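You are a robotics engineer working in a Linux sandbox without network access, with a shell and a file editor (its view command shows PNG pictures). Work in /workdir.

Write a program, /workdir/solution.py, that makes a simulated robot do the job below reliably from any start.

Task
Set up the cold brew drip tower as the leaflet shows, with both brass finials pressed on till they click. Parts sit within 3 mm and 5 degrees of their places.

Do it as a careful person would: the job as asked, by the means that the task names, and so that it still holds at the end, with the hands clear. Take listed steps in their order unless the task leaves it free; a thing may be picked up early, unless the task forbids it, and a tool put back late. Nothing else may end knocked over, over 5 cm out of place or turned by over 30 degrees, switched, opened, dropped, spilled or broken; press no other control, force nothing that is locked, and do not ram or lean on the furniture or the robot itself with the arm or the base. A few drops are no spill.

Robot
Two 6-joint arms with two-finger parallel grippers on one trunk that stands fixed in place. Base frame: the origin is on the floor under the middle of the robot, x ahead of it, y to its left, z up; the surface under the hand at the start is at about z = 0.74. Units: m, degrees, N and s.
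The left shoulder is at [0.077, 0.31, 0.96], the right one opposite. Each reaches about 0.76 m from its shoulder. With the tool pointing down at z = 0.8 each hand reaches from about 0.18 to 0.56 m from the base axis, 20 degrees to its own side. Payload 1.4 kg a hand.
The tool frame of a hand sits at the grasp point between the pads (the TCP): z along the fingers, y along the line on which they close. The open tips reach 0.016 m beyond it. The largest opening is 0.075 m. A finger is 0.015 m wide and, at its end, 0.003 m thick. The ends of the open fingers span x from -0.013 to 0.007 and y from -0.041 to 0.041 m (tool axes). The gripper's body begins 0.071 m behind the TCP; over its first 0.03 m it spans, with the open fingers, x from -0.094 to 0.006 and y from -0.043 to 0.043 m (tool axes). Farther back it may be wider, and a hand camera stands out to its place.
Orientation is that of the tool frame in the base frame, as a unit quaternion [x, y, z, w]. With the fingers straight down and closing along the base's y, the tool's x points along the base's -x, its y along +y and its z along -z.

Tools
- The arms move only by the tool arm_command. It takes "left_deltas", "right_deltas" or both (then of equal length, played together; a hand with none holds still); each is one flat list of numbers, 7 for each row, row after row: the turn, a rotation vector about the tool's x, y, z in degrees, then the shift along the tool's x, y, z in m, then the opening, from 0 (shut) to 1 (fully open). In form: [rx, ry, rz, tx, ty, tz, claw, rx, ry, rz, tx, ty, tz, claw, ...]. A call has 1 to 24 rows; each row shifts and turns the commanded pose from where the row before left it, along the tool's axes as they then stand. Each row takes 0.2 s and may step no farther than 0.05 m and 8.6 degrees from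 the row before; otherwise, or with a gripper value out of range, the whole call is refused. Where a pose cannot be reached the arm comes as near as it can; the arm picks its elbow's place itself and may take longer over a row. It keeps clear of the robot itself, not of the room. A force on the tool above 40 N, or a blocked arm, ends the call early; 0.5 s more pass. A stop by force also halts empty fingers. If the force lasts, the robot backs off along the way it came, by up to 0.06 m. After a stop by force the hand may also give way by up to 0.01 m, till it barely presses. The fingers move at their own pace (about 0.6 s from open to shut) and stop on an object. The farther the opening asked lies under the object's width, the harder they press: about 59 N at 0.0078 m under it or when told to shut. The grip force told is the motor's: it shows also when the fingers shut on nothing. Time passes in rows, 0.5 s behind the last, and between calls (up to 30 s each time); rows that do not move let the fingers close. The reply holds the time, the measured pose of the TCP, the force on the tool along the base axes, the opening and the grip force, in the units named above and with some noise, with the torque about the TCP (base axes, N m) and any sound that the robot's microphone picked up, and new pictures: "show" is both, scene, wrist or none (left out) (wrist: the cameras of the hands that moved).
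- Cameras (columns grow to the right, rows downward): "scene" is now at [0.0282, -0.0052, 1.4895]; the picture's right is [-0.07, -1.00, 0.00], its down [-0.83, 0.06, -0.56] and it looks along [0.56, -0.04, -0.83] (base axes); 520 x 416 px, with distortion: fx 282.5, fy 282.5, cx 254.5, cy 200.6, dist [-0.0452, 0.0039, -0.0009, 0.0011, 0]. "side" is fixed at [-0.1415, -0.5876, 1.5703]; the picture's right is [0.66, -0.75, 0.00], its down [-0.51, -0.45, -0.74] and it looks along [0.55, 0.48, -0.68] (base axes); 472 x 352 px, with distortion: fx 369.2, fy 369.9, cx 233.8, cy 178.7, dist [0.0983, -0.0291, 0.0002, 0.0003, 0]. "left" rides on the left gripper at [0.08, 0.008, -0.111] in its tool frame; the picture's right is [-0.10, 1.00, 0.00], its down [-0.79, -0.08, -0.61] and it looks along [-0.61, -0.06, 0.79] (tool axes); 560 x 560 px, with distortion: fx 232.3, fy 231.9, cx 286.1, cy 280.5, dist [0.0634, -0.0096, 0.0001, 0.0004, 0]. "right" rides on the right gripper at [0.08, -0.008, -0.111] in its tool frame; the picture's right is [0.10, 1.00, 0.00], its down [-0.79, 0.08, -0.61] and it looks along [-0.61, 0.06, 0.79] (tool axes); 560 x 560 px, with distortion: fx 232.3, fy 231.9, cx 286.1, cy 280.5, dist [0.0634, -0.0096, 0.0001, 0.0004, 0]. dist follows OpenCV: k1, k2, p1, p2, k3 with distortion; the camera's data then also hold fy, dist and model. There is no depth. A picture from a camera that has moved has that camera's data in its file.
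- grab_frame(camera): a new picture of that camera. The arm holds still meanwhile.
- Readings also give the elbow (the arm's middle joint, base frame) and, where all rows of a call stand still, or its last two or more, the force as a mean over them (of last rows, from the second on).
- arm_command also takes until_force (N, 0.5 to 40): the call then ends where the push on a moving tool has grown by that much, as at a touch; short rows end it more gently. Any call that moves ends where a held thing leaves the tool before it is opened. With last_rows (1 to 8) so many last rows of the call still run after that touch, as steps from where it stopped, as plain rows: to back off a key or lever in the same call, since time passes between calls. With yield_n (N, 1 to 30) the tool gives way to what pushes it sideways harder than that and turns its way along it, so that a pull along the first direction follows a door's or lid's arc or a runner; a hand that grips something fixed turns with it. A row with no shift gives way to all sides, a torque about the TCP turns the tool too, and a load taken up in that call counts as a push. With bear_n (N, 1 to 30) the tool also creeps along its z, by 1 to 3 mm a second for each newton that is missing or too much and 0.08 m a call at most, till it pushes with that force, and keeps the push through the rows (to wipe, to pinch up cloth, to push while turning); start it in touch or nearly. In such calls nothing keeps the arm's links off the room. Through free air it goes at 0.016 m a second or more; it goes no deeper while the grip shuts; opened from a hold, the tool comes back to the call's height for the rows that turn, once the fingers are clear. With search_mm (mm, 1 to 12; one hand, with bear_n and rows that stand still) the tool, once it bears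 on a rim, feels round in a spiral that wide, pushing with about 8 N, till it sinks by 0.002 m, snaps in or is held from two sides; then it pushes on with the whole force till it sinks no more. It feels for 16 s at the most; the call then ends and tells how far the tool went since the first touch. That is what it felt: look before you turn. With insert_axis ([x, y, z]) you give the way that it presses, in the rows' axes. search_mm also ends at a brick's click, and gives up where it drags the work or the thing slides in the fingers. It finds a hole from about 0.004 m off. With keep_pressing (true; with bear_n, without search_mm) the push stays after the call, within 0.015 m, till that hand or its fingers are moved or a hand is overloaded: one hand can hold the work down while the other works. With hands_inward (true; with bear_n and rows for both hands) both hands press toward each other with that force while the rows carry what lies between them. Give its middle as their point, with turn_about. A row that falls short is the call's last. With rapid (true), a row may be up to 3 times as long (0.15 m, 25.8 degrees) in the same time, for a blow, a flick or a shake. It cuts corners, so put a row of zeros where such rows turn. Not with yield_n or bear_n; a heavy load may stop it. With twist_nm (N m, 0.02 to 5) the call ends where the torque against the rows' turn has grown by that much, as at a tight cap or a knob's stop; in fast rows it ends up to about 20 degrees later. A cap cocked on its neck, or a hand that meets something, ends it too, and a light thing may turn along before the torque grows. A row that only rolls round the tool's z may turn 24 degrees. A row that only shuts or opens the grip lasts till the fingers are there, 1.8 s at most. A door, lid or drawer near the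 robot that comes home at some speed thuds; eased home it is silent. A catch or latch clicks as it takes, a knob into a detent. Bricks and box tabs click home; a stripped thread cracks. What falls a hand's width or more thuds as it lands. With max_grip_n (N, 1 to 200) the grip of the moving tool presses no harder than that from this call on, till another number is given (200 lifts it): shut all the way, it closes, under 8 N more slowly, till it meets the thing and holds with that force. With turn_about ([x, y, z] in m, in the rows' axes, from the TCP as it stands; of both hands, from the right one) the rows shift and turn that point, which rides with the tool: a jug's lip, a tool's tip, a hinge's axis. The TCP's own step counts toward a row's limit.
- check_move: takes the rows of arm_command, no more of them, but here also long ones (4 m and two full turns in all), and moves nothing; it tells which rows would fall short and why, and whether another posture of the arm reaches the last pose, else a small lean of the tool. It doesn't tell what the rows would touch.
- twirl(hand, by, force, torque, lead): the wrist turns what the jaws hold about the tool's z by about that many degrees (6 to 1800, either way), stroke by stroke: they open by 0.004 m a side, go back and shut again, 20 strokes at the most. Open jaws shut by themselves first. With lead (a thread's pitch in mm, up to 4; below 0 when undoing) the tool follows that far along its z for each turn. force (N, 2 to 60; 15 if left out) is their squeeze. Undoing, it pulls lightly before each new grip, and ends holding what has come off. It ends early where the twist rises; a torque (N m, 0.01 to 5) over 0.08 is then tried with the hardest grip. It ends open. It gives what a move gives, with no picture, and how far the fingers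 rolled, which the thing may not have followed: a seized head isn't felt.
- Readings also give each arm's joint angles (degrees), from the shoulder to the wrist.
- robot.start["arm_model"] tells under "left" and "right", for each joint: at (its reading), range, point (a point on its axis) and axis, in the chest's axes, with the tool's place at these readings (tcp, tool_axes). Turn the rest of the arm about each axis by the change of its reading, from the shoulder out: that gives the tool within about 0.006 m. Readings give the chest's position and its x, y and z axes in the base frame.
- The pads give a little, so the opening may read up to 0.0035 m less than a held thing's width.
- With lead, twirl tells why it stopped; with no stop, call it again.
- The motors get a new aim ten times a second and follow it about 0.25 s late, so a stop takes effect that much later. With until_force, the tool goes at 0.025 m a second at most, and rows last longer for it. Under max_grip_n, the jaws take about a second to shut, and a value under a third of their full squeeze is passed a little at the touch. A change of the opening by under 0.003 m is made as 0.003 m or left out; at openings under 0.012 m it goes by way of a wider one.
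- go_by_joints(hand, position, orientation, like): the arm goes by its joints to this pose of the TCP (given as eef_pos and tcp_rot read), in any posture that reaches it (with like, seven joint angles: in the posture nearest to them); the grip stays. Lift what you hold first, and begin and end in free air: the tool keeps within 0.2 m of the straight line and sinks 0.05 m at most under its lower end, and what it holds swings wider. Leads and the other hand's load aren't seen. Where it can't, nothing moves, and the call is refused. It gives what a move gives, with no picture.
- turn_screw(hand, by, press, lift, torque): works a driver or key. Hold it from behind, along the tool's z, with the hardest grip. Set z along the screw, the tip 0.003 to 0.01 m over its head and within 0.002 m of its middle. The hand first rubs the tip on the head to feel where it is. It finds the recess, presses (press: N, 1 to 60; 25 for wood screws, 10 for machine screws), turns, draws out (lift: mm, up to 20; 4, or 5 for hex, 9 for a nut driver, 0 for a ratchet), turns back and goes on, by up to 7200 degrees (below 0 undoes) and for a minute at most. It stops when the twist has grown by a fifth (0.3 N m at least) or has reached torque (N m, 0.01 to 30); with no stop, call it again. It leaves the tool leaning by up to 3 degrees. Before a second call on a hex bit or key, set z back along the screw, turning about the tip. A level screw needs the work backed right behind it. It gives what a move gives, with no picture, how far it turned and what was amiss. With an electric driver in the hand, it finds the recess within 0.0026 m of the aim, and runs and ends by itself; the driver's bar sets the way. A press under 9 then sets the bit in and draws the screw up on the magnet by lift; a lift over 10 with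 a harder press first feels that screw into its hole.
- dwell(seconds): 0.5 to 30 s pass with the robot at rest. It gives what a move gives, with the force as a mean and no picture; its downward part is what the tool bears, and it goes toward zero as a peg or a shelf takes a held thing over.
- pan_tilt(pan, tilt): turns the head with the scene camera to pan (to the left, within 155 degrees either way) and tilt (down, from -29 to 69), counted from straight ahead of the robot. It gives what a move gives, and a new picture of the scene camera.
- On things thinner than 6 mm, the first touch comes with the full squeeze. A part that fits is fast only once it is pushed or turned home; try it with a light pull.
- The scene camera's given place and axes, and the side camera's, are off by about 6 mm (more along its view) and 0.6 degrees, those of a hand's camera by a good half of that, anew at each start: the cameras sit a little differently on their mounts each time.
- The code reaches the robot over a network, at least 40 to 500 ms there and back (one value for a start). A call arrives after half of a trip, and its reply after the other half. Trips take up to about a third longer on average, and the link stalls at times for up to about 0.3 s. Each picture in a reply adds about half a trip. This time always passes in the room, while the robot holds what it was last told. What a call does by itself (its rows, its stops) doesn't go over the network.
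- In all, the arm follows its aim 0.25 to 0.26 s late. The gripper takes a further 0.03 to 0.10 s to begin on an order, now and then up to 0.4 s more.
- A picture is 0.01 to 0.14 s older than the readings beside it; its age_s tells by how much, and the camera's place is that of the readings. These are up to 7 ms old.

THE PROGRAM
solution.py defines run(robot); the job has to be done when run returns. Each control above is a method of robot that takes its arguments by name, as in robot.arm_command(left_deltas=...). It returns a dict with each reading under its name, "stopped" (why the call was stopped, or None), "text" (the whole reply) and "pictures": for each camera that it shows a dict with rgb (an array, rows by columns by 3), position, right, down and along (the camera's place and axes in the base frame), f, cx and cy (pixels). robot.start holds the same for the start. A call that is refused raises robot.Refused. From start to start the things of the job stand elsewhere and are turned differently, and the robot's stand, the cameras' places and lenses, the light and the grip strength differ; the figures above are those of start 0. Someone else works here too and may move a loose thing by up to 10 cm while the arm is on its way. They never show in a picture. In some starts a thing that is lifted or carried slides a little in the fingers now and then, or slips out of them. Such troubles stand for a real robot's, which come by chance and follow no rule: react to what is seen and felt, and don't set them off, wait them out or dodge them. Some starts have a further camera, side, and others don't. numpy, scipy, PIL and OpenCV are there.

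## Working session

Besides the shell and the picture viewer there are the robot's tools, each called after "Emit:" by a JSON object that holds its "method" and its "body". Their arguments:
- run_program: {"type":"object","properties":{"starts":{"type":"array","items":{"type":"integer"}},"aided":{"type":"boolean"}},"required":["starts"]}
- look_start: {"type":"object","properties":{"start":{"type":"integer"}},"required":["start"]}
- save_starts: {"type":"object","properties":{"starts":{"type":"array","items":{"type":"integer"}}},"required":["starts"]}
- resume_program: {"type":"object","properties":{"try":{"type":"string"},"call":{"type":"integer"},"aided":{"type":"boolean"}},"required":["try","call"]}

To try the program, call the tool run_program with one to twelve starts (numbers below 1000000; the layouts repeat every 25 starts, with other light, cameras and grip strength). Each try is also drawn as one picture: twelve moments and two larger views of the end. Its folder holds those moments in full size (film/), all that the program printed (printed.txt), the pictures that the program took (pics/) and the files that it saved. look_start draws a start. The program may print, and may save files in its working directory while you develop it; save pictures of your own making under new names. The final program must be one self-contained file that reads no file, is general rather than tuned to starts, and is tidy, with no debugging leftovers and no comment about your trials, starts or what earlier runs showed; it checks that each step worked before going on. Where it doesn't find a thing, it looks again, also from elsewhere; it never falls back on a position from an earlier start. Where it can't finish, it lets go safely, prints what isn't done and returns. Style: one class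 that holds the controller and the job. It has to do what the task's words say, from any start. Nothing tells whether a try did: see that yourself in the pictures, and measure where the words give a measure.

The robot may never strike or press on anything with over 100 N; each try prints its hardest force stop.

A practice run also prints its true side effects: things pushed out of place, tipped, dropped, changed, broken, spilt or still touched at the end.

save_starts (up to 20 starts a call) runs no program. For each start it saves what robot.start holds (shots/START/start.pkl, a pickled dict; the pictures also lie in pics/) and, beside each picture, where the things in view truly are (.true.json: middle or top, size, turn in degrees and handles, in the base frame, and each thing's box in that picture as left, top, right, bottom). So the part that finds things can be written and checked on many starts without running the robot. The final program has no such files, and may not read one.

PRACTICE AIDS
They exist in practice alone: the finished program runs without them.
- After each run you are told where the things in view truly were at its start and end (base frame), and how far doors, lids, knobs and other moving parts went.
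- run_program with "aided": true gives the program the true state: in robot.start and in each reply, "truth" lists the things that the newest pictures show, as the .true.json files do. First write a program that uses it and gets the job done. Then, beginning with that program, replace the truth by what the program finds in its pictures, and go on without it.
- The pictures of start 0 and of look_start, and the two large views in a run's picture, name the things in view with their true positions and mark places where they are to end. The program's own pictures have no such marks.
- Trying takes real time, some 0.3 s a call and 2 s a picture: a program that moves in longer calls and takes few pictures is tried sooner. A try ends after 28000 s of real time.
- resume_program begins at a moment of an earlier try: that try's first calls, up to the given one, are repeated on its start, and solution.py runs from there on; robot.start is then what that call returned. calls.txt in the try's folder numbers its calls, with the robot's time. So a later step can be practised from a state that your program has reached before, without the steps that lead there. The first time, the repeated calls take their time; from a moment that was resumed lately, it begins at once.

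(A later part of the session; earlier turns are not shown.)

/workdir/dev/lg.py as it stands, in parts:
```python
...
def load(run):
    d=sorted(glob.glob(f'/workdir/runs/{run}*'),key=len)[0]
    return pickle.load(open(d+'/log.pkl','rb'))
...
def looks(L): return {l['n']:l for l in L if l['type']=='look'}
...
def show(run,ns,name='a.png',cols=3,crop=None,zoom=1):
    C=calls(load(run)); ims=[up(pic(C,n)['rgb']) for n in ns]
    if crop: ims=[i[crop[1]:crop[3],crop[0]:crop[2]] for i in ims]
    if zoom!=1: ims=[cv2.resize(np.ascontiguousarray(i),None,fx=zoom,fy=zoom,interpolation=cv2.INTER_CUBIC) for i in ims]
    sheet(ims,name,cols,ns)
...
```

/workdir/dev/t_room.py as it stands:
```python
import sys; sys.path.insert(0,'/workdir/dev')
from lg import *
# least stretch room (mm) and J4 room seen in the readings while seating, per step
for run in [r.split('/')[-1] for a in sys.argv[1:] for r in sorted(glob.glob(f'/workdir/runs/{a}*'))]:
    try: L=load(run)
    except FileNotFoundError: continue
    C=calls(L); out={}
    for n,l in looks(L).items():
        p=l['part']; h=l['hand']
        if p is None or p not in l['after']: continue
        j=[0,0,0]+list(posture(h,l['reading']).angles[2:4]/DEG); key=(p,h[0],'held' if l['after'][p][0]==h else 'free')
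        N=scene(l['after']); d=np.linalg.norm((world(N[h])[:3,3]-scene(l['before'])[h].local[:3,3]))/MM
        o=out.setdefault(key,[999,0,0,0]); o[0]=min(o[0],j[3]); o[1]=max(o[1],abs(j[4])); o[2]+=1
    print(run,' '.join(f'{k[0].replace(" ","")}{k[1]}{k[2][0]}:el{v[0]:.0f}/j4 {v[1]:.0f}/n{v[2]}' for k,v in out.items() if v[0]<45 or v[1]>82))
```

Emit:
{"method": "resume_program", "body": {"try": "025_start89", "call": 273, "aided": true}}

```text
start 89: the program ran to its end; ended at 626 s after 166 calls; force stops 0; side effects: none; picture: runs/026_start89/film.png
truly, at the start (base frame, m): drip tower base middle [0.5, -0.03, 0.758], turned -90.0 degrees; long pillar middle [0.613, 0.317, 0.812], turned -94.0 degrees; long pillar middle [0.609, 0.257, 0.812], turned -94.0 degrees; holder plate middle [0.397, 0.242, 0.761], turned -94.0 degrees; short pillar middle [0.604, 0.197, 0.8], turned -94.0 degrees; short pillar middle [0.6, 0.137, 0.8], turned -94.0 degrees; holder plate middle [0.512, 0.234, 0.761], turned -94.0 degrees; small carafe middle [0.576, -0.334, 0.786], turned -94.0 degrees; grounds chamber middle [0.49, -0.203, 0.774], turned -94.0 degrees; stem filter middle [0.484, -0.287, 0.783], turned -94.0 degrees; water chamber middle [0.584, -0.214, 0.803], turned -94.0 degrees; chamber lid middle [0.478, -0.37, 0.76], turned -94.0 degrees; brass finial middle [0.412, -0.237, 0.758], turned -94.0 degrees; brass finial middle [0.407, -0.317, 0.758], turned -94.0 degrees; tower frame tray middle [0.492, 0.235, 0.748], turned -94.0 degrees; tower glass tray middle [0.504, -0.284, 0.762], turned -94.0 degrees
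truly, at the end (base frame, m): drip tower base middle [0.5, -0.03, 0.758], turned -90.0 degrees; long pillar middle [0.5, 0.045, 0.83], turned -127.0 degrees; long pillar middle [0.5, -0.105, 0.83], turned -128.0 degrees; holder plate middle [0.5, -0.03, 0.982], turned -90.0 degrees; short pillar middle [0.5, -0.105, 0.943], turned -129.0 degrees; short pillar middle [0.5, 0.044, 0.943], turned -111.0 degrees; holder plate middle [0.5, -0.03, 0.882], turned -90.0 degrees; small carafe middle [0.501, -0.03, 0.804], turned -59.0 degrees; grounds chamber middle [0.5, -0.03, 0.891], turned -77.0 degrees; stem filter middle [0.501, -0.029, 0.904], turned -65.0 degrees; water chamber middle [0.501, -0.03, 1.006], turned -71.0 degrees; chamber lid middle [0.5, -0.03, 1.072], turned -55.0 degrees; brass finial middle [0.5, -0.105, 1.002], turned -85.0 degrees; brass finial middle [0.5, 0.044, 1.002], turned -53.0 degrees; tower frame tray middle [0.492, 0.235, 0.748], turned -94.0 degrees; tower glass tray middle [0.504, -0.284, 0.762], turned -94.0 degrees
```

```bash
cd /workdir; grep -v '^\s*$' runs/026_start89/printed.txt | awk '/^PLAN/{n++} n==1' | cut -c1-200; python3 dev/t_room.py 026; python3 - <<'E'
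import sys; sys.path.insert(0,'/workdir/dev')
from lg import *
L=load('026_start89'); ns=sorted(looks(L)); show('026_start89',[ns[2],ns[3],ns[5]],'a.png',3,(130,150,430,450),2)
E
```

```text
PLAN #276 t390.5 plate 4 left pitch 45 at 0 58 9 az -4->0 to seat cost 10.8 cpu 1.2
 #278 look l scene 0.85 dhand 0.7 -0.1 0.8 plate 4 m 0.87/407 cpu 0.9
 #280 look l scene 0.75 dhand 1.1 -0.5 -0.5 plate 4 m 0.85/460 cpu 0.8
 #282 look l scene 0.76 dhand 0.2 0.0 -0.0 plate 4 m 0.89/436 cpu 0.8
  #284 t406.4 left {'max_grip_n': 200} F [1.6, 0.8, 0.1] open 65.9 grip 59.4 stop None []
 #286 look l scene 0.67 dhand 0.0 -0.2 -0.6 plate 4 m 0.91/394 slid -0.1 -0.7 0.1 0.4 -0.3 0.3 cpu 0.2
 #289 look l scene 0.84 dhand 0.5 -0.9 -0.7 plate 4 m 0.93/392 slid 0.1 -0.3 0.0 -0.2 -0.0 -0.1 at 0.2 -0.9 288.5 tilt 0.4 -0.8 yaw -0.3 | true mid -1 -1 foot 287 tilt 1 cpu 0.2
 #291 look l scene 0.83 dhand 0.2 -0.3 -0.1 plate 4 m 0.92/394 slid 0.0 -0.0 -0.0 0.1 0.1 0.1 at 0.1 -0.5 263.3 tilt 0.4 -0.0 yaw -0.4 | true mid -1 0 foot 263 tilt 0 cpu 0.2
  #292 t421.4 left {'until_force': 15} F [3.2, -1.3, 1.7] open 65.9 grip 60.0 stop None []
 #293 look l scene 0.83 dhand 0.2 0.0 0.4 plate 4 m 0.93/393 slid 0.0 0.1 -0.0 -0.1 -0.0 -0.0 at 0.8 -0.5 255.5 tilt -0.1 0.1 yaw -0.1 | true mid 0 0 foot 256 tilt 0 cpu 0.2
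  #294 t422.6 left {'until_force': 15} F [3.7, -2.8, 1.3] open 65.9 grip 59.4 stop None []
 #295 look l scene 0.83 dhand -1.0 -1.4 0.0 plate 4 m 0.92/393 slid 0.0 -0.1 0.0 0.0 -0.0 0.0 at 0.0 -0.8 251.3 tilt -0.2 0.3 yaw -0.3 | true mid -1 0 foot 251 tilt 0 cpu 0.2
  #296 t423.8 left {'until_force': 15} F [2.5, -2.5, 1.7] open 65.9 grip 59.7 stop None []
 #297 look l scene 0.83 dhand -0.4 -0.8 0.2 plate 4 m 0.92/392 slid -0.0 0.0 0.0 -0.0 -0.0 0.0 at -0.0 -0.8 248.2 tilt -0.2 0.3 yaw -0.3 | true mid -1 0 foot 248 tilt 0 cpu 0.2
  #298 t425.0 left {'until_force': 15} F [0.5, 0.3, 0.7] open 65.9 grip 59.2 stop None []
 #299 look l scene 0.83 dhand 0.8 1.5 0.1 plate 4 m 0.93/366 slid -0.0 0.0 0.0 -0.1 -0.0 -0.1 at 0.5 -0.5 245.6 tilt -0.3 0.1 yaw -0.1 | true mid 0 0 foot 245 tilt 0 cpu 0.2
  #300 t426.3 left {'until_force': 15} F [1.0, -0.4, 1.4] open 65.9 grip 59.3 stop None []
 #301 look l scene 0.83 dhand 0.2 0.5 -0.1 plate 4 m 0.92/365 slid 0.0 0.1 -0.0 0.1 0.0 0.1 at 0.3 -0.4 241.9 tilt 0.0 -0.1 yaw -0.2 | true mid -1 0 foot 242 tilt 0 cpu 0.2
  #302 t427.5 left {'until_force': 15} F [7.3, -5.6, 1.5] open 65.9 grip 58.8 stop None []
 #303 look l scene 0.83 dhand -0.4 -0.9 -0.5 plate 4 m 0.90/366 slid -0.0 0.2 0.0 0.3 0.1 0.2 at 0.1 -0.5 237.0 tilt 0.0 -0.0 yaw -0.6 | true mid 0 0 foot 237 tilt 0 cpu 0.2
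  #304 t428.8 left {'max_grip_n': 6} F [-2.4, 1.9, -2.1] open 66.6 grip 10.2 stop None []
  #305 t429.9 left {} F [-2.3, 2.0, -1.1] open 70.4 grip 0.0 stop None []
  #306 t431.1 left {} F [-2.9, 2.3, -0.8] open 74.9 grip 0.0 stop None []
 #308 look l scene 0.85 dhand -0.2 -0.1 0.2 plate 4 m 0.91/429 at -0.2 -0.3 236.9 tilt 0.0 -0.1 yaw -0.2 | true mid -1 0 foot 237 tilt 0 cpu 0.2
REVIEW #308 lost []
026_start89 
```

View /workdir/v/a.png

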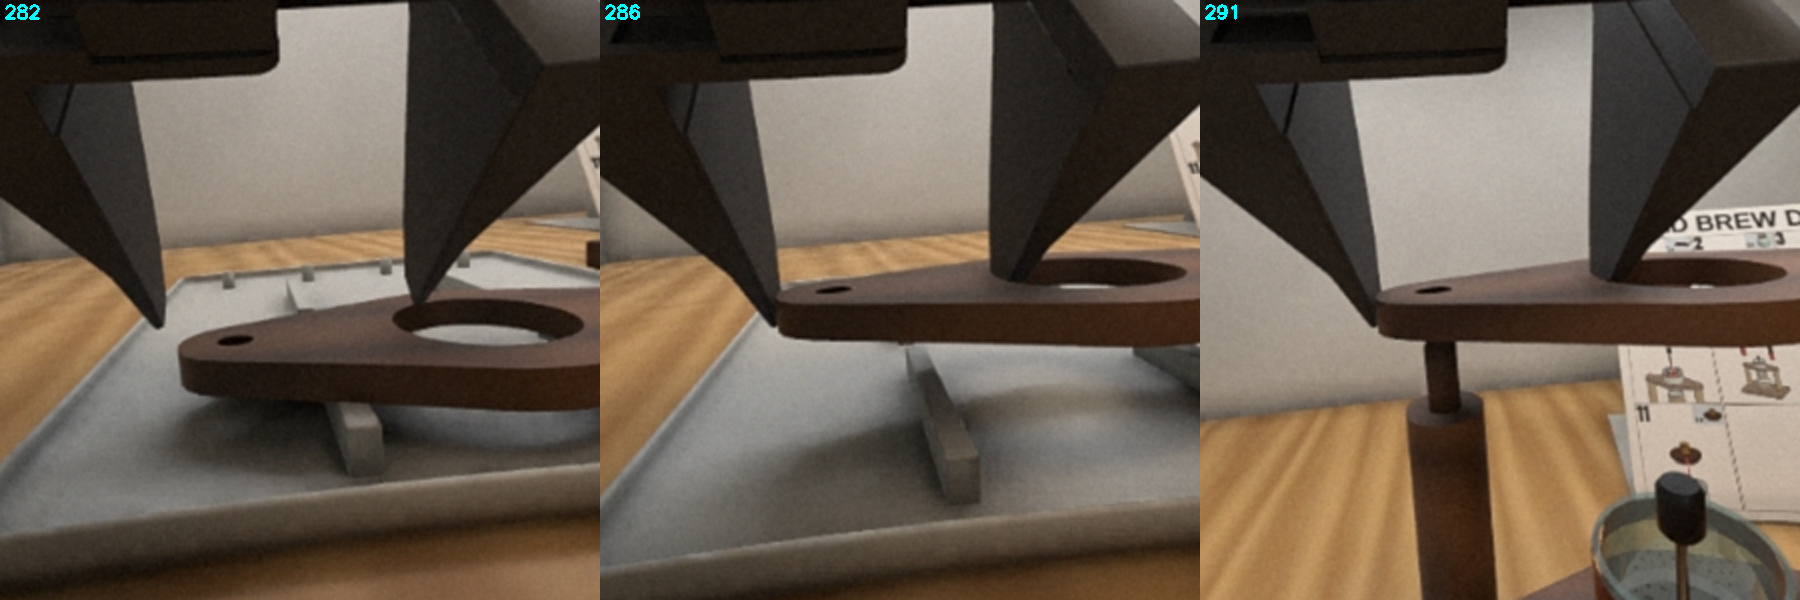

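```bash
cd /workdir && cat dev/mk.sh && wc -l dev/main.py dev/job.py && ls
```

```text
#!/bin/bash
cd /workdir; cat dev/main.py dev/job.py > dev/sol.py
if [ "$1" = final ]; then cp dev/sol.py solution.py; else cat dev/sol.py dev/hook.py > solution.py; fi
python3 -m py_compile solution.py
  865 dev/main.py
  937 dev/job.py
 1802 total
__pycache__
dev
pics
runs
shots
solution.py
start0
v
```

```bash
cd /workdir && cat dev/main.py
```

```text
"""Sets up the cold brew drip tower.

Every thing on the table has a known shape. Its place is found by laying that shape's edges over the
pictures; the same fit tells where the hand truly is, and how a part sits between the fingers.
Shapes are written in mm, everything else is in m and radians unless it says otherwise.
"""
from functools import cache, lru_cache
from heapq import heappop, heappush
from itertools import product
from operator import itemgetter
from types import SimpleNamespace

import cv2
import numpy as np
from scipy.spatial.transform import Rotation

MM = 1e-3
DEG = np.pi / 180
UP = np.array([0.0, 0.0, 1.0])
TABLE = 0.74
WALLS = 0.64
TIGHTEST = -0.012
HOPELESS = 100.0
HANDS = ("left", "right")


# ---------------------------------------------------------------- poses

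def pose(p=(0, 0, 0), R=None):
    T = np.eye(4)
    T[:3, 3] = p
    if R is not None:
        T[:3, :3] = R
    return T


def turn(vector):
    return cv2.Rodrigues(np.asarray(vector, float))[0]


def inv(T):
    return pose(-T[:3, :3].T @ T[:3, 3], T[:3, :3].T)


def apply(T, points):
    return np.asarray(points) @ T[:3, :3].T + T[:3, 3]


def exp6(twist):
    return pose(twist[:3], turn(twist[3:]))


def log6(T):
    return np.r_[T[:3, 3], Rotation.from_matrix(T[:3, :3]).as_rotvec()]


def adjoint(T):
    """Carries a small twist from the frame T into the frame that T is given in."""
    R = T[:3, :3]
    return np.block([[R, np.cross(T[:3, 3], R.T).T], [np.zeros((3, 3)), R]])


def shifted(T, offset):
    T = T.copy()
    T[..., :3, 3] += offset
    return T


def spun(angle):
    return pose(R=turn(UP * angle))


def between(A, B, share):
    twist = log6(inv(A) @ B)
    return A @ exp6(twist * share)


def waypoints(A, B):
    """Poses about 15 mm or 6 degrees apart, from A to B."""
    twist = log6(inv(A) @ B)
    count = int(np.linalg.norm(twist * [1, 1, 1, 0.15, 0.15, 0.15]) / 0.015) + 2
    return [A @ exp6(twist * share) for share in np.linspace(0, 1, count)]


def spread(xy, z, tilt, yaw):
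    """How far a pose may be off, from mm and degrees."""
    return np.diag([xy * MM, xy * MM, z * MM, tilt * DEG, tilt * DEG, yaw * DEG])


def heading_of(T):
    return np.arctan2(-T[0, 1], T[1, 1])


def tilt_of(T):
    return np.arccos(np.clip(T[2, 2], -1, 1))


def askew(A, B):
    """The angle between the z axes of two poses."""
    return tilt_of(inv(A) @ B)


def tool_axes(heading, pitch):
    """Fingers leaning by pitch from straight down toward heading, closing along a level line."""
    return turn(UP * heading) @ turn([0, -pitch, 0]) @ np.diag([-1.0, 1.0, -1.0])


def node(name, local, parent=None, shape=None, **more):
    """A frame in a tree of frames."""
    return SimpleNamespace(name=name, local=local, parent=parent, shape=shape, **more)


def world(n):
    return n.local if n.parent is None else world(n.parent) @ n.local


def middle(n):
    return apply(world(n), n.shape.centre)


def lineage(n):
    return [] if n is None else [n.name] + lineage(n.parent)


def attach(n, parent):
    T = world(n)
    n.parent = parent
    n.local = T if parent is None else inv(world(parent)) @ T


# ---------------------------------------------------------------- shapes

# Where a level outline shows as an edge: on the side near the eye or far from it, as the top or bottom
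# edge of a wall, only from above or below, or only as the part of a top that stands against what is behind.
NEAR, FAR, TOP, BOTTOM, ABOVE, BELOW, SKYLINE, ALWAYS = range(8)


def circle(r, y=0, x=0, n=48):
    angle = np.arange(n) * 2 * np.pi / n
    return np.c_[np.cos(angle), np.sin(angle)] * r + [x, y]


def hull(*discs):
    points = np.vstack([circle(r, y, x, 96) for x, y, r in discs])
    return cv2.convexHull(points.astype(np.float32))[:, 0].astype(float)


def rounded(length, width, r):
    return hull(*[(i * (length / 2 - r), j * (width / 2 - r), r) for i in (-1, 1) for j in (-1, 1)])


def rim(length, width):
    return [(0, side * (width / 2 - 2), length, 4, 10) for side in (-1, 1)] \
        + [(side * (length / 2 - 2), 0, 4, width, 10) for side in (-1, 1)]


def make_shape(loops=(), flanks=(), cones=(), glass=(), slabs=(), bars=(), wire=()):
    """loops: level outlines (outline, z, where seen). flanks: round walls whose sides show as edges.
    cones, glass: the round solids (r0, z0, r1, z1, x, y). slabs: flat solids (outline, z0, z1, hole).
    bars: low ribs that hide nothing (x, y, length, width, height). wire: a line that always shows."""
    rows = []
    for line, z, seen in loops:
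        line = np.vstack([line, line[:1]])
        run = np.r_[0, np.cumsum(np.linalg.norm(np.diff(line, axis=0), axis=1))]
        n = int(max(24, run[-1]))
        at = (np.arange(n) + 0.5) * run[-1] / n
        xy = np.c_[np.interp(at, run, line[:, 0]), np.interp(at, run, line[:, 1])]
        along = np.roll(xy, -1, 0) - np.roll(xy, 1, 0)
        along /= np.linalg.norm(along, axis=1)[:, None]
        rows.append(np.c_[xy, np.full(n, z), along, np.zeros(n), np.full(n, run[-1] / n), np.full(n, seen)])
    for a, b in zip(wire[:-1], wire[1:]):
        length = np.linalg.norm(b - a)
        n = int(2 * length)
        at = (np.arange(n)[:, None] + 0.5) / n
        rows.append(np.c_[a + at * (b - a), np.tile([*(b - a) / length, length / n, ALWAYS], (n, 1))])
    rows = np.vstack(rows)
    flanks, cones, glass = [[np.array(c + (0,) * (6 - len(c))) * MM for c in group]
                            for group in (flanks, cones, glass)]
    planes = []
    for line, z0, z1, hole in slabs:
        line = cv2.approxPolyDP(line.astype(np.float32), 0.6, True)[:, 0].astype(float)
        side = np.roll(line, -1, 0) - line
        normal = np.c_[side[:, 1], -side[:, 0], np.zeros(len(side))] / np.linalg.norm(side, axis=1)[:, None]
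        reach = np.r_[np.sum(normal[:, :2] * line, 1), z1, -z0] - 0.5
        planes.append((np.vstack([normal, UP, -UP]), reach * MM, hole * MM))
    skin = [rows[::12, :3] * MM]
    for r0, z0, r1, z1, x, y in cones + glass:
        for t in np.linspace(0, 1, int((z1 - z0) / 0.015) + 2):
            skin.append(np.c_[circle(r0 + t * (r1 - r0), y, x, 10), np.full(10, z0 + t * (z1 - z0))])
    skin = np.vstack(skin)
    centre = (skin.min(0) + skin.max(0)) / 2
    return SimpleNamespace(points=rows[:, :3] * MM, along=rows[:, 3:6], length=rows[:, 6] * MM, seen=rows[:, 7],
                           flanks=flanks, cones=cones, glass=glass, slabs=planes, bars=np.array(bars) * MM, skin=skin,
                           centre=centre, radius=np.linalg.norm(skin - centre, axis=1).max() + 0.004)


def pillar_shape(h):
    return make_shape(
        loops=[(circle(11.85), 0.1, BOTTOM), (circle(12.1), 12, NEAR), (circle(11.9), h - 0.15, TOP),
               (circle(3.6), h + 21.65, SKYLINE)],
        flanks=[(11.85, 0, 11.85, h), (4.88, h, 4.88, h + 20)], cones=[(12, 0, 12, h), (5, h, 5, h + 21)])


PEGS = (-75, 75)
PLATE = hull((0, 0, 42), *[(0, y, 17) for y in PEGS])
SHAPES = {
    "base": make_shape(
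        loops=[(rounded(123.4, 198.4, 3), 2.7, NEAR), (rounded(123.9, 198.9, 3), 20.8, FAR), (circle(40.9), 21.8, NEAR),
               (circle(38.6), 29, FAR), (circle(41), 28.7, NEAR), (circle(36.7), 22, FAR)]
        + [(circle(4.8, y), 22, NEAR) for y in PEGS] + [(circle(3.4, y), 35.9, SKYLINE) for y in PEGS],
        flanks=[(4.85, 22, 4.85, 34, 0, y) for y in PEGS], cones=[(5, 22, 5, 35, 0, y) for y in PEGS],
        slabs=[(rounded(123, 198, 3), 3, 21, 0)]),
    "frame tray": make_shape(
        loops=[(rounded(297.4, 257.4, 12), 0, NEAR), (rounded(300, 260, 12), 9.1, FAR)],
        slabs=[(rounded(297, 257, 12), -20, 4, 0)],
        bars=rim(300, 260) + [(x, y, 80, 8, 16) for x in (-95, 20) for y in (-46, 46)]
        + [(115, y, 9, 9, 17) for y in (-90, -30, 30, 90)]),
    "glass tray": make_shape(
        loops=[(rounded(258.1, 258.1, 12), 0.8, NEAR), (rounded(260, 260, 12), 9.8, FAR),
               (circle(31.8, 75, 75), 3.9, NEAR)],
        flanks=[(31.8, 4, 31.8, 44, 75, 75)], cones=[(32, 4, 32, 44, 75, 75)],
        slabs=[(rounded(258, 258, 12), -20, 4, 0)], bars=rim(260, 260)),
    "long pillar": pillar_shape(115),
    "short pillar": pillar_shape(90),
    "plate": make_shape(
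        loops=[(PLATE, 0, BOTTOM), (PLATE, 10, TOP), (circle(26.15), 10, ABOVE), (circle(26.2), 0.15, FAR),
               (circle(26.15), 0, BELOW)] + [(circle(5.4, y), 10, ABOVE) for y in PEGS],
        slabs=[(PLATE, 0, 10, 26)]),
    "carafe": make_shape(
        loops=[(circle(36.4), 4.35, NEAR), (circle(23.1), 62.9, NEAR), (circle(23.2), 79.75, NEAR),
               (circle(20.8), 85.3, SKYLINE)],
        flanks=[(23.2, 63, 23.2, 79), (35.9, 4, 35.9, 38)],
        glass=[(36, 0, 36, 42), (36, 42, 22, 62), (23, 62, 23, 85)]),
    "grounds chamber": make_shape(
        loops=[(circle(24.8), 2.6, NEAR), (circle(29.65), 47.85, NEAR), (circle(29.55), 56.6, NEAR),
               (circle(29.4), 59.5, SKYLINE)],
        flanks=[(29.6, 48, 29.6, 56), (29.2, 27, 29.2, 48), (25.5, 3, 25.5, 22)],
        glass=[(25, 0, 25, 24), (29, 24, 29, 60)]),
    "water chamber": make_shape(
        loops=[(circle(5), 19.7, ABOVE), (circle(23.8), 20.9, NEAR), (circle(29.5), 102.85, NEAR),
               (circle(29.4), 111.6, NEAR), (circle(29), 114.6, SKYLINE)],
        flanks=[(29.5, 103, 29.5, 111), (28.8, 42, 28.8, 103), (25.2, 23, 25.2, 34)],
        glass=[(2, 0, 7, 20), (25, 20, 25, 38), (29, 38, 29, 115)]),
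    "filter": make_shape(
        loops=[(circle(21.1), 3.8, ABOVE), (circle(6.3), 62.3, BOTTOM), (circle(6.5), 78.4, SKYLINE)],
        flanks=[(7.35, 64, 7.35, 77), (1.85, 4, 1.85, 62)], cones=[(7, 63, 7, 79), (21, 0, 21, 3.5)]),
    "lid": make_shape(
        loops=[(circle(23.8), 0, BOTTOM), (circle(29.6), 7.5, BOTTOM), (circle(29.7), 13.3, SKYLINE),
               (circle(8.6), 14.8, NEAR), (circle(7.3), 32.7, SKYLINE)],
        flanks=[(8.75, 15, 8.75, 31)], cones=[(8.6, 15, 8.6, 32), (30, 8, 30, 13), (24, 0, 24, 8)]),
    "finial": make_shape(
        loops=[(circle(10.9), 0, BOTTOM), (circle(3.8), 28.65, SKYLINE)],
        flanks=[(10.85, 0, 10.85, 17), (11.1, 17, 9.7, 23.5), (9.6, 23.5, 6.2, 27.2)],
        cones=[(11, 0, 11, 18), (11, 18, 6, 28)]),
}
FINGER_OUTLINE = np.array([(-36.9, 0, -29.1), (-7.2, 0, 13.9), (5.3, 0, 14.7), (6.3, 2.4, 14.4),
                           (6.5, 7.15, -12.7), (7.9, 22.6, -54.1)])
FINGER_CORNERS = np.array([(-7, 0, 15), (6, 0, 15), (-7, 3, 15), (6, 3, 15), (7, 0, -62), (7, 27, -62),
                           (8, 23, -53), (-58, 0, -58), (-58, 26, -58)]) * MM
CAMERA_BALL = (86, 0, -119, 23)

# The parts as they come in their trays: kind, tray, place in the tray.
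KIT = [(kind, tray + " tray", pose(np.array(place) * MM)) for kind, tray, place in [
    ("long pillar", "frame", (115, 90, 4)), ("long pillar", "frame", (115, 30, 4)),
    ("short pillar", "frame", (115, -30, 4)), ("short pillar", "frame", (115, -90, 4)),
    ("plate", "frame", (-95, 0, 16)), ("plate", "frame", (20, 0, 16)), ("carafe", "glass", (75, -45, 4)),
    ("grounds chamber", "glass", (-20, 80, 4)), ("filter", "glass", (-20, -5, 4)),
    ("water chamber", "glass", (75, 75, 6)), ("lid", "glass", (-20, -88, 4)), ("finial", "glass", (-95, 40, 4)),
    ("finial", "glass", (-95, -40, 4))]]

# The leaflet's steps: kind, the place of its foot on the base (y, z), the height at which its foot meets the
# seat's mouth or tip, and the earlier steps whose parts make that seat.
STEPS = [SimpleNamespace(kind=kind, y=y * MM, z=z * MM, depth=(entry - z) * MM, on=on) for kind, y, z, entry, on in [
    ("carafe", 0, 22, 29, []), ("long pillar", -75, 22, 36, []), ("long pillar", 75, 22, 36, []),
    ("plate", 0, 137, 159, [1, 2]), ("grounds chamber", 0, 121, 145, [3]), ("filter", 0, 125, 181, [4]),
    ("short pillar", -75, 147, 159, [1]), ("short pillar", 75, 147, 159, [2]), ("plate", 0, 237, 259, [6, 7]),
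    ("finial", 75, 247, 259, [7]), ("finial", -75, 247, 259, [6]), ("water chamber", 0, 209, 224, [8]),
    ("lid", 0, 317, 324, [11])]]


def handling(width, heights, ahead, pitch, gap, play, rise=25, hover=18):
    """width: across the grip. heights: of the grip above the foot, best first. ahead: of the grip from the TCP,
    best first. pitch: the best lean of the fingers (degrees). gap: opening to come by. play: of the part in its
    seat. rise: lift that frees it from its tray. hover: height over the seat's mouth at which it arrives."""
    return SimpleNamespace(width=width * MM, heights=np.array(heights) * MM, ahead=np.array(ahead) * MM,
                           pitch=pitch * DEG, gap=gap * MM, play=play, rise=rise * MM, hover=hover * MM)


HANDLING = {
    "carafe": handling(46, [74], [5], 40, 72, 0.8),
    "long pillar": handling(24, [70, 85, 100, 50, 25], [0, 8], 45, 46, 0.4),
    "short pillar": handling(24, [58, 70, 80, 40, 20], [0, 8], 45, 46, 0.6),
    "plate": handling(67, [5.5, 9], [5, 8.5], 30, 75, 0.6, hover=12),
    "grounds chamber": handling(59, [50, 38], [0], 40, 75, 0.9),
    "filter": handling(14, [71], [7, 11], 40, 36, 1.2),
    "finial": handling(22, [13], [7, 10], 45, 44, 0.7),
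    "water chamber": handling(59, [100, 80, 60], [0], 50, 75, 1.0, rise=50, hover=34),
    "lid": handling(17, [26.5], [7, 11], 40, 40, 1.2),
}


@cache
def grips(kind):
    """The ways to hold a part, best first: the tool's pose in the part's frame, the point between the pads, and
    a cost. A plate is taken between its big hole and one end. A finger that leans much would wedge in the hole,
    so only its corner may dip into it."""
    how, found = HANDLING[kind], []
    plate = kind == "plate"
    fingers, body = gripper_balls(how.width + 0.006)
    pitches = np.arange(0, 51, 2.5) if plate else np.r_[0:91:5, 100:180:10, -170:0:10]
    for pitch, (first, height), (second, ahead), aside in product(
            pitches * DEG, enumerate(how.heights), enumerate(how.ahead), (-0.0585, 0.0585) if plate else (0,)):
        if plate and (first != second or not first and pitch > 33 * DEG):
            continue
        R, point = tool_axes(0, pitch), np.array([0, aside, height])
        T = pose(point - ahead * R[:, 2], R)
        near, close = [np.min(distance_to(SHAPES[kind], apply(T, b[:, :3])) - b[:, 3]) for b in (body, fingers)]
        lean = abs(pitch - how.pitch) / DEG
        cost = min(lean ** 2 / 100, 6 + lean / 10) + 0.7 * first ** 1.5 + 3 * second + (max(15 - near / MM, 0) / 6) ** 2
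        if near > 0.003 and (plate or close > -0.001):
            found.append(SimpleNamespace(pose=T, point=point, pitch=pitch, cost=cost))
    return sorted(found, key=lambda grip: grip.cost)


def waiting(kind, grip):
    """Where the open hand waits before it goes down to a grip."""
    return shifted(grip, 0.03 * UP if kind == "plate" else 0.015 * UP - 0.035 * grip[..., :3, 2])


def visible_edges(shape, eye):
    """Points, directions and lengths of the edges that face an eye given in the shape's frame."""
    sight = eye - shape.points
    facing = (sight[:, 0] * shape.along[:, 1] - sight[:, 1] * shape.along[:, 0]) \
< truncated lines 334-564 >
            slopes.append(sign * np.c_[pull @ T[:3, :3], np.cross(places - T[:3, 3], pull) @ T[:3, :3]] @ leeway)
            columns += range(6 * k, 6 * k + 6)
    return misfit[best], weight, columns, np.hstack(slopes) if slopes else np.zeros((len(uv), 0))


def fit(views, things, loose, blockers=None, scales=(3, 2, 1.3, 0.9), spacing=3.0):
    """Moves the loose nodes (node, leeway, expected pose) till the things' edges lie on the pictures' edges.
    Returns each thing's match (0 to 1) with its number of samples, and each loose node's covariance."""
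    leeways = [np.linalg.inv(leeway + 1e-8 * np.eye(6)) for _, leeway, _ in loose]
    for scale in scales:
        groups = [s for view in views for s in edge_samples(view, things, blockers or things, spacing)]
        for samples in groups:
            find_edges(samples, np.ceil(2.5 * scale + 1))
        for _ in range(3):
            H = np.eye(6 * len(loose))
            g = -np.concatenate([back @ log6(inv(expected) @ n.local) for (n, _, expected), back in zip(loose, leeways)])
            for samples in groups:
                misfit, weight, columns, slopes = edge_equations(samples, loose, scale)
                H[np.ix_(columns, columns)] += slopes.T @ (slopes * weight[:, None])
                g[columns] += slopes.T @ (weight * misfit)
            step = np.linalg.solve(H, g).reshape(-1, 6)
            for (n, leeway, _), change in zip(loose, step):
                n.local = n.local @ exp6(leeway @ change)
    result = SimpleNamespace(match={}, count={}, doubt={}, groups=groups)
    for thing in things:
        matches = np.concatenate([s.match for s in groups if s.thing is thing] + [[]])
        result.count[thing.name] = len(matches)
        result.match[thing.name] = matches.sum() / max(len(matches), 1)
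    result.mean, count = mean_match(result, things), sum(result.count.values())
    result.worth = result.mean * count / (count + 20)
    covariance = np.linalg.inv(H)
    for k, (n, leeway, _) in enumerate(loose):
        result.doubt[n.name] = leeway @ covariance[6 * k:6 * k + 6, 6 * k:6 * k + 6] @ leeway.T
    return result


def mean_match(result, things):
    counts = [result.count[thing.name] for thing in things]
    return np.dot(counts, [result.match[thing.name] for thing in things]) / max(sum(counts), 1)


def edge_response(view, blur):
    """For twelve directions, how near each pixel is to an edge across that direction."""
    if blur not in view.responses:
        smooth = cv2.GaussianBlur(np.log(view.image + 40), (0, 0), 0.9)
        gx, gy = cv2.Sobel(smooth, -1, 1, 0) / 8, cv2.Sobel(smooth, -1, 0, 1) / 8
        xx, xy, yy = (gx * gx).sum(2), (gx * gy).sum(2), (gy * gy).sum(2)
        angle = 0.5 * np.arctan2(2 * xy, xx - yy)
        strength = (xx + yy) / (xx + yy + 0.06 ** 2) * view.free
        disc = cv2.getStructuringElement(cv2.MORPH_ELLIPSE, (2 * blur + 1, 2 * blur + 1))
        view.responses[blur] = np.stack([
            cv2.GaussianBlur(cv2.dilate(strength * np.cos(angle - k * np.pi / 12) ** 16, disc), (0, 0), 0.6 * blur)
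            for k in range(12)])
    return view.responses[blur]


def guesses(views, things, n, leeway, tries=2000, keep=4, blur=3):
    """The poses of a node, within its leeway, at which the things' edges agree best with the pictures, each with
    its score."""
    T, sights = world(n), []
    for view in views:
        groups = edge_samples(view, things, things, 6.0)
        if groups:
            ends = np.stack([np.vstack([apply(inv(T) @ world(s.thing), s.points + reach * s.along) for s in groups])
                             for reach in (0, 1e-3)])
            chosen = np.linspace(0, ends.shape[1] - 1, min(ends.shape[1], 250)).astype(int)
            sights.append((view, ends[:, None, chosen], inv(world(view.camera)) @ T))
    if not sights:
        return [(0.0, n.local)]

    def agreement(draws):
        twist = draws @ leeway.T
        R, shift = Rotation.from_rotvec(twist[:, 3:]).as_matrix(), twist[:, None, :3]
        score = -0.002 * (draws ** 2).sum(1)
        for view, ends, to_camera in sights:
            moved = (ends - shift) @ R if n.name in lineage(view.camera) else ends @ R.transpose(0, 2, 1) + shift
            uv, beside = pixels(view, apply(to_camera, moved))
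            way = beside - uv
            bins = np.round(np.arctan2(way[..., 0], -way[..., 1]) * 12 / np.pi).astype(int) % 12
            good, whole = usable(view, uv)
            response = edge_response(view, blur)[bins, whole[..., 1], whole[..., 0]]
            score += np.where(good, response, 0.15).mean(1) / len(views)
        return score

    random = np.random.default_rng(0)
    used = np.abs(leeway).sum(0) > 1e-6
    draws = random.normal(size=(tries, 6)) * used
    draws[0] = 0
    scores = np.concatenate([agreement(part) for part in np.array_split(draws, tries // 1000 + 1)])
    for shrink in (0.25, 0.1, 0.04):
        best = draws[np.argsort(-scores)[:30]]
        draws = np.vstack([best, np.repeat(best, 15, 0) + random.normal(size=(450, 6)) * used * shrink])
        scores = agreement(draws)
    distinct = []
    for k in np.argsort(-scores)[:150]:
        if all(np.linalg.norm(draws[k] - draws[other]) > 0.3 for other in distinct):
            distinct.append(k)
    return [(scores[k], n.local @ exp6(leeway @ draws[k])) for k in distinct[:keep]]


def locate(views, things, n, leeway, blockers=None, **search):
    """Puts a node at the pose that fits best of all within its leeway."""
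    expected, best = n.local, None
    for _, guess in guesses(views, things, n, leeway, **search):
        n.local = guess
        result = fit(views, things, [(n, 2 * leeway, expected)], blockers, scales=(2.5, 1.5, 0.9))
        if best is None or result.worth > best.worth:
            best, best.local = result, n.local
    n.local = best.local
    return best


def blank_edges(view, groups):
    """Leaves the edges that are accounted for out of a view."""
    for samples in groups:
        for uv in samples.uv[samples.match > 0.4]:
            cv2.circle(view.free, uv.round().astype(int).tolist(), 2, 0, -1)
    view.responses.clear()


def changes(before, now):
    """The pixels at which the picture of a fixed camera has changed."""
    ratio = np.subtract(*[np.log(cv2.GaussianBlur(view.image, (0, 0), 1) + 30) for view in (now, before)])
    change = np.linalg.norm(ratio - np.median(ratio, axis=(0, 1)), axis=2)
    return (change > max(0.08, 7 * np.median(change))).astype(np.uint8)


def rays_through(view, mask, most=24):
    """Rays from a camera through points spread over the marked pixels."""
    weight = cv2.GaussianBlur(mask.astype(np.float32), (0, 0), 2.5)
    matrix = np.array([[view.focal[0], 0, view.middle[0]], [0, view.focal[1], view.middle[1]], [0, 0, 1]])
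    rays = []
    while len(rays) < most and weight.max() > 0.25:
        pixel = cv2.minMaxLoc(weight)[3]
        flat = cv2.undistortPoints(np.array([[pixel]], float), matrix, view.dist)
        rays.append(world(view.camera)[:3, :3] @ np.r_[flat.ravel(), 1])
        cv2.circle(weight, pixel, 10, 0, -1)
    return rays


def lying_about(kind, floors):
    """The ways in which a part may stand or lie near spots, each as a pose with its leeway."""
    found = []
    for floor, stance in product(floors, stances(kind)):
        upright = abs(stance[2, 2]) > 0.99
        headings = range(0, 180, 30) if kind == "plate" else [0] if upright else range(0, 360, 30)
        found += [(resting(kind, stance, floor + 0.002 * UP, heading * DEG), spread(20, 4, 4, 12 * (len(headings) > 1)))
                  for heading in headings]
    return found


def level(shape, T, leeway):
    """A leeway along the room's axes and about the middle of a shape at T, in that shape's frame."""
    return adjoint(inv(T) @ pose(apply(T, shape.centre))) @ leeway


def try_pose(views, shape, T, leeway, blockers):
    probe = node("probe", T, None, shape)
    result = fit(views, [probe], [(probe, level(shape, T, leeway), T)], blockers + [probe], spacing=2.0)
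    result.local, result.views = probe.local, views
    return result


def search(views, shape, candidates, blockers):
    """Tries a shape at and around candidate poses, and returns its best fits to the pictures."""
    rough = []
    for T, leeway in candidates:
        if views and all(inside(view, pixels(view, apply(inv(world(view.camera)) @ T, shape.centre))) for view in views):
            probe = node("probe", T, None, shape)
            rough += guesses(views, [probe], probe, level(shape, T, leeway), tries=1500, keep=2)
    return [try_pose(views, shape, T, spread(8, 8, 8, 8), blockers)
            for _, T in sorted(rough, key=lambda guess: -guess[0])[:24]]


# ---------------------------------------------------------------- the arms

JOINT_LIMITS = np.array([(-148, 148), (-88, 118), (2, 175), (-88, 88), (2, 178), (-118, 118)]) * DEG
JOINT_STIFFNESS = (270, 270, 270, 12, 12, 12)
UPPER_ARM, FOREARM, WRIST, HAND, CRANK, ELBOW_BEND = 0.264, 0.2523, 0.074, 0.166, 0.044, 13.77 * DEG
REACH = UPPER_ARM + FOREARM - 0.004  # a straighter elbow can't be steered finely


def side_of(hand):
    return 1 if hand == "left" else -1


def arm_foot(hand):
    return np.array([0.06, 0.3 * side_of(hand), 0.96])


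def parking(hand):
    """Where a hand waits, out of the other's way and of the head's sight of the table."""
    return pose([0.28, 0.41 * side_of(hand), 1.02], tool_axes(0.3 * side_of(hand), 15 * DEG))


def bearing(hand, point):
    return np.arctan2(*(point - arm_foot(hand))[1::-1])


def distance_to_stand(points):
    """Distance from the platform and the two posts that carry the arms."""
    x, y, z = np.moveaxis(points, -1, 0)
    return np.minimum(np.hypot((x - 0.158).clip(0), (z - 0.853).clip(0)),
                      np.hypot((np.hypot(x - 0.06, abs(y) - 0.3) - 0.062).clip(0), (z - 1.0).clip(0)))


def posture(hand, T):
    """The arm at one or many tool poses: a point, the axis and the angle of each joint, how far the wrist is
    twisted, and the room left to the nearest limit."""
    def dot(a, b):
        return np.sum(a * b, -1, keepdims=True)

    x, z, tcp = T[..., :3, 0], T[..., :3, 2], T[..., :3, 3]
    wrist = tcp - CRANK * x - HAND * z
    out = (wrist - arm_foot(hand)) * [1, 1, 0]
    out /= np.sqrt(dot(out, out))
    across = np.cross(UP, out)
    lean = np.arctan2(dot(z, out), dot(z, UP)) % (2 * np.pi)
    shoulder = arm_foot(hand) + 0.02 * out
    bend = wrist - WRIST * (np.sin(lean) * out + np.cos(lean) * UP)
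    r, h = dot(bend - shoulder, out), dot(bend - shoulder, UP)
    elbow = np.arccos(np.clip((r * r + h * h - UPPER_ARM ** 2 - FOREARM ** 2) / (2 * UPPER_ARM * FOREARM), -1, 1))
    lift = np.arctan2(r, h) - np.arctan2(FOREARM * np.sin(elbow), UPPER_ARM + FOREARM * np.cos(elbow))
    yaw_axis = np.cos(lean) * out - np.sin(lean) * UP
    yaw = np.arccos(np.clip(dot(z, across), -1, 1))
    roll = np.arctan2(dot(x, np.cross(z, yaw_axis)), dot(x, yaw_axis))
    angles = np.concatenate([np.arctan2(out[..., 1:2], out[..., :1]), lift, elbow + ELBOW_BEND,
                             lean - lift - elbow - ELBOW_BEND, yaw, roll], -1)
    camera = distance_to_stand(tcp + (CAMERA_BALL[0] * x + CAMERA_BALL[2] * z) * MM) - CAMERA_BALL[3] * MM
    room = np.concatenate([angles - JOINT_LIMITS[:, 0], JOINT_LIMITS[:, 1] - angles, camera[..., None] * DEG / MM,
                           (REACH - np.hypot(r, h)) * DEG / (2 * MM)], -1).min(-1)
    points = [arm_foot(hand), shoulder, shoulder + UPPER_ARM * (np.sin(lift) * out + np.cos(lift) * UP), bend,
              wrist, wrist]
    return SimpleNamespace(points=points, axes=[UP, across, across, across, yaw_axis, z], angles=angles, room=room,
                           across=across, twist=np.hypot(yaw - np.pi / 2, roll)[..., 0])


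def bent(hand, T, changes):
    """The tool's pose after the joints have turned on from T by these angles."""
    arm = posture(hand, T)
    for point, axis, change in list(zip(arm.points, arm.axes, changes))[::-1]:
        R = turn(axis * change)
        T = pose(point - R @ point, R) @ T
    return T


def ways(hand, start, goal):
    """Corners of ways from one tool pose to another, the low and direct ones first. The others rise higher, draw
    the hand in toward the arm's foot while it swings over, or turn all joints evenly."""
    def lifted(T, height, most=1.0):
        return shifted(T, np.clip(height - T[2, 3], 0, most) * UP)

    def drawn_in(T, pull, height):
        return shifted(lifted(T, height), -pull * spun(bearing(hand, T[:3, 3]))[:3, 0])

    def reach(T):
        return np.linalg.norm((T[:3, 3] - arm_foot(hand))[:2])

    heights = min(start[2, 3], goal[2, 3]) + np.arange(0, 0.36, 0.02)
    for height in heights:
        high, low = [[lifted(T, height, most) for T in (start, goal)] for most in (1.0, 0.03)]
        yield [start, *high, goal]
        for (a, b), pull in ((high, 0.06), (low, 0.06), (low, 0.12), (low, 0.18), (low, -0.06)):
            yield [start, a, drawn_in(between(a, b, 0.5), pull, height), b, goal]
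        for radius in (0.36, 0.28):
            yield [start, low[0], *[drawn_in(T, max(reach(T) - radius, 0), height) for T in low], low[1], goal]
    for first, second in product(heights[::2], heights[::4]):
        a, b = lifted(start, first), lifted(goal, second)
        change = posture(hand, b).angles - posture(hand, a).angles
        yield [start, a, *[bent(hand, a, share * change) for share in (0.25, 0.5, 0.75)], b, goal]


def leaning(hand, T, force):
    """The pose to aim at so that the tool, held still at T, pushes with a force."""
    arm = posture(hand, T)
    torques = [np.cross(axis, T[:3, 3] - point) @ force for point, axis in zip(arm.points, arm.axes)]
    return bent(hand, T, np.divide(torques, JOINT_STIFFNESS))


def error_terms(hand, T):
    """How the true tool pose may differ from a reading T, one column for each cause at its usual size:
    joint zeros, sag under weight, a shift of the measured room, and the camera's mount."""
    arm = posture(hand, T)
    R, p = T[:3, :3], T[:3, 3]
    points, axes = np.array(arm.points), np.array(arm.axes)
    joints = np.r_[(np.cross(axes, p - points) @ R).T, (axes @ R).T]
    weights = [(10, points[1:3].mean(0), 1), (10, points[2:4].mean(0), 2), (5, points[4], 3),
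               (7, apply(T, [-0.04, 0, -0.1]), 5)]
    torque = np.array([sum(w * np.cross(UP, at - points[j]) @ axes[j] for w, at, last in weights if last >= j)
                       for j in range(6)])
    room = adjoint(inv(T) @ pose([0.45, 0, TABLE])) @ spread(8, 3, 0.1, 0.6)
    return np.hstack([joints * 2.5 * DEG, joints * torque * 0.15 * DEG, room, spread(1, 1, 0.3, 0.3)])


LOCAL_ERROR = spread(0.8, 0.8, 0.15, 0.15) ** 2
CHANCE_ERROR = spread(0.5, 0.5, 0.08, 0.08) ** 2


def likeness(A, B):
    """Near 1 for tool poses in which the arm errs alike, falling to 0 with their distance."""
    return np.exp(-np.sum(((A - B) / [0.7, 0.7, 0.7, 0.15]) ** 2, axis=(-2, -1)))
```

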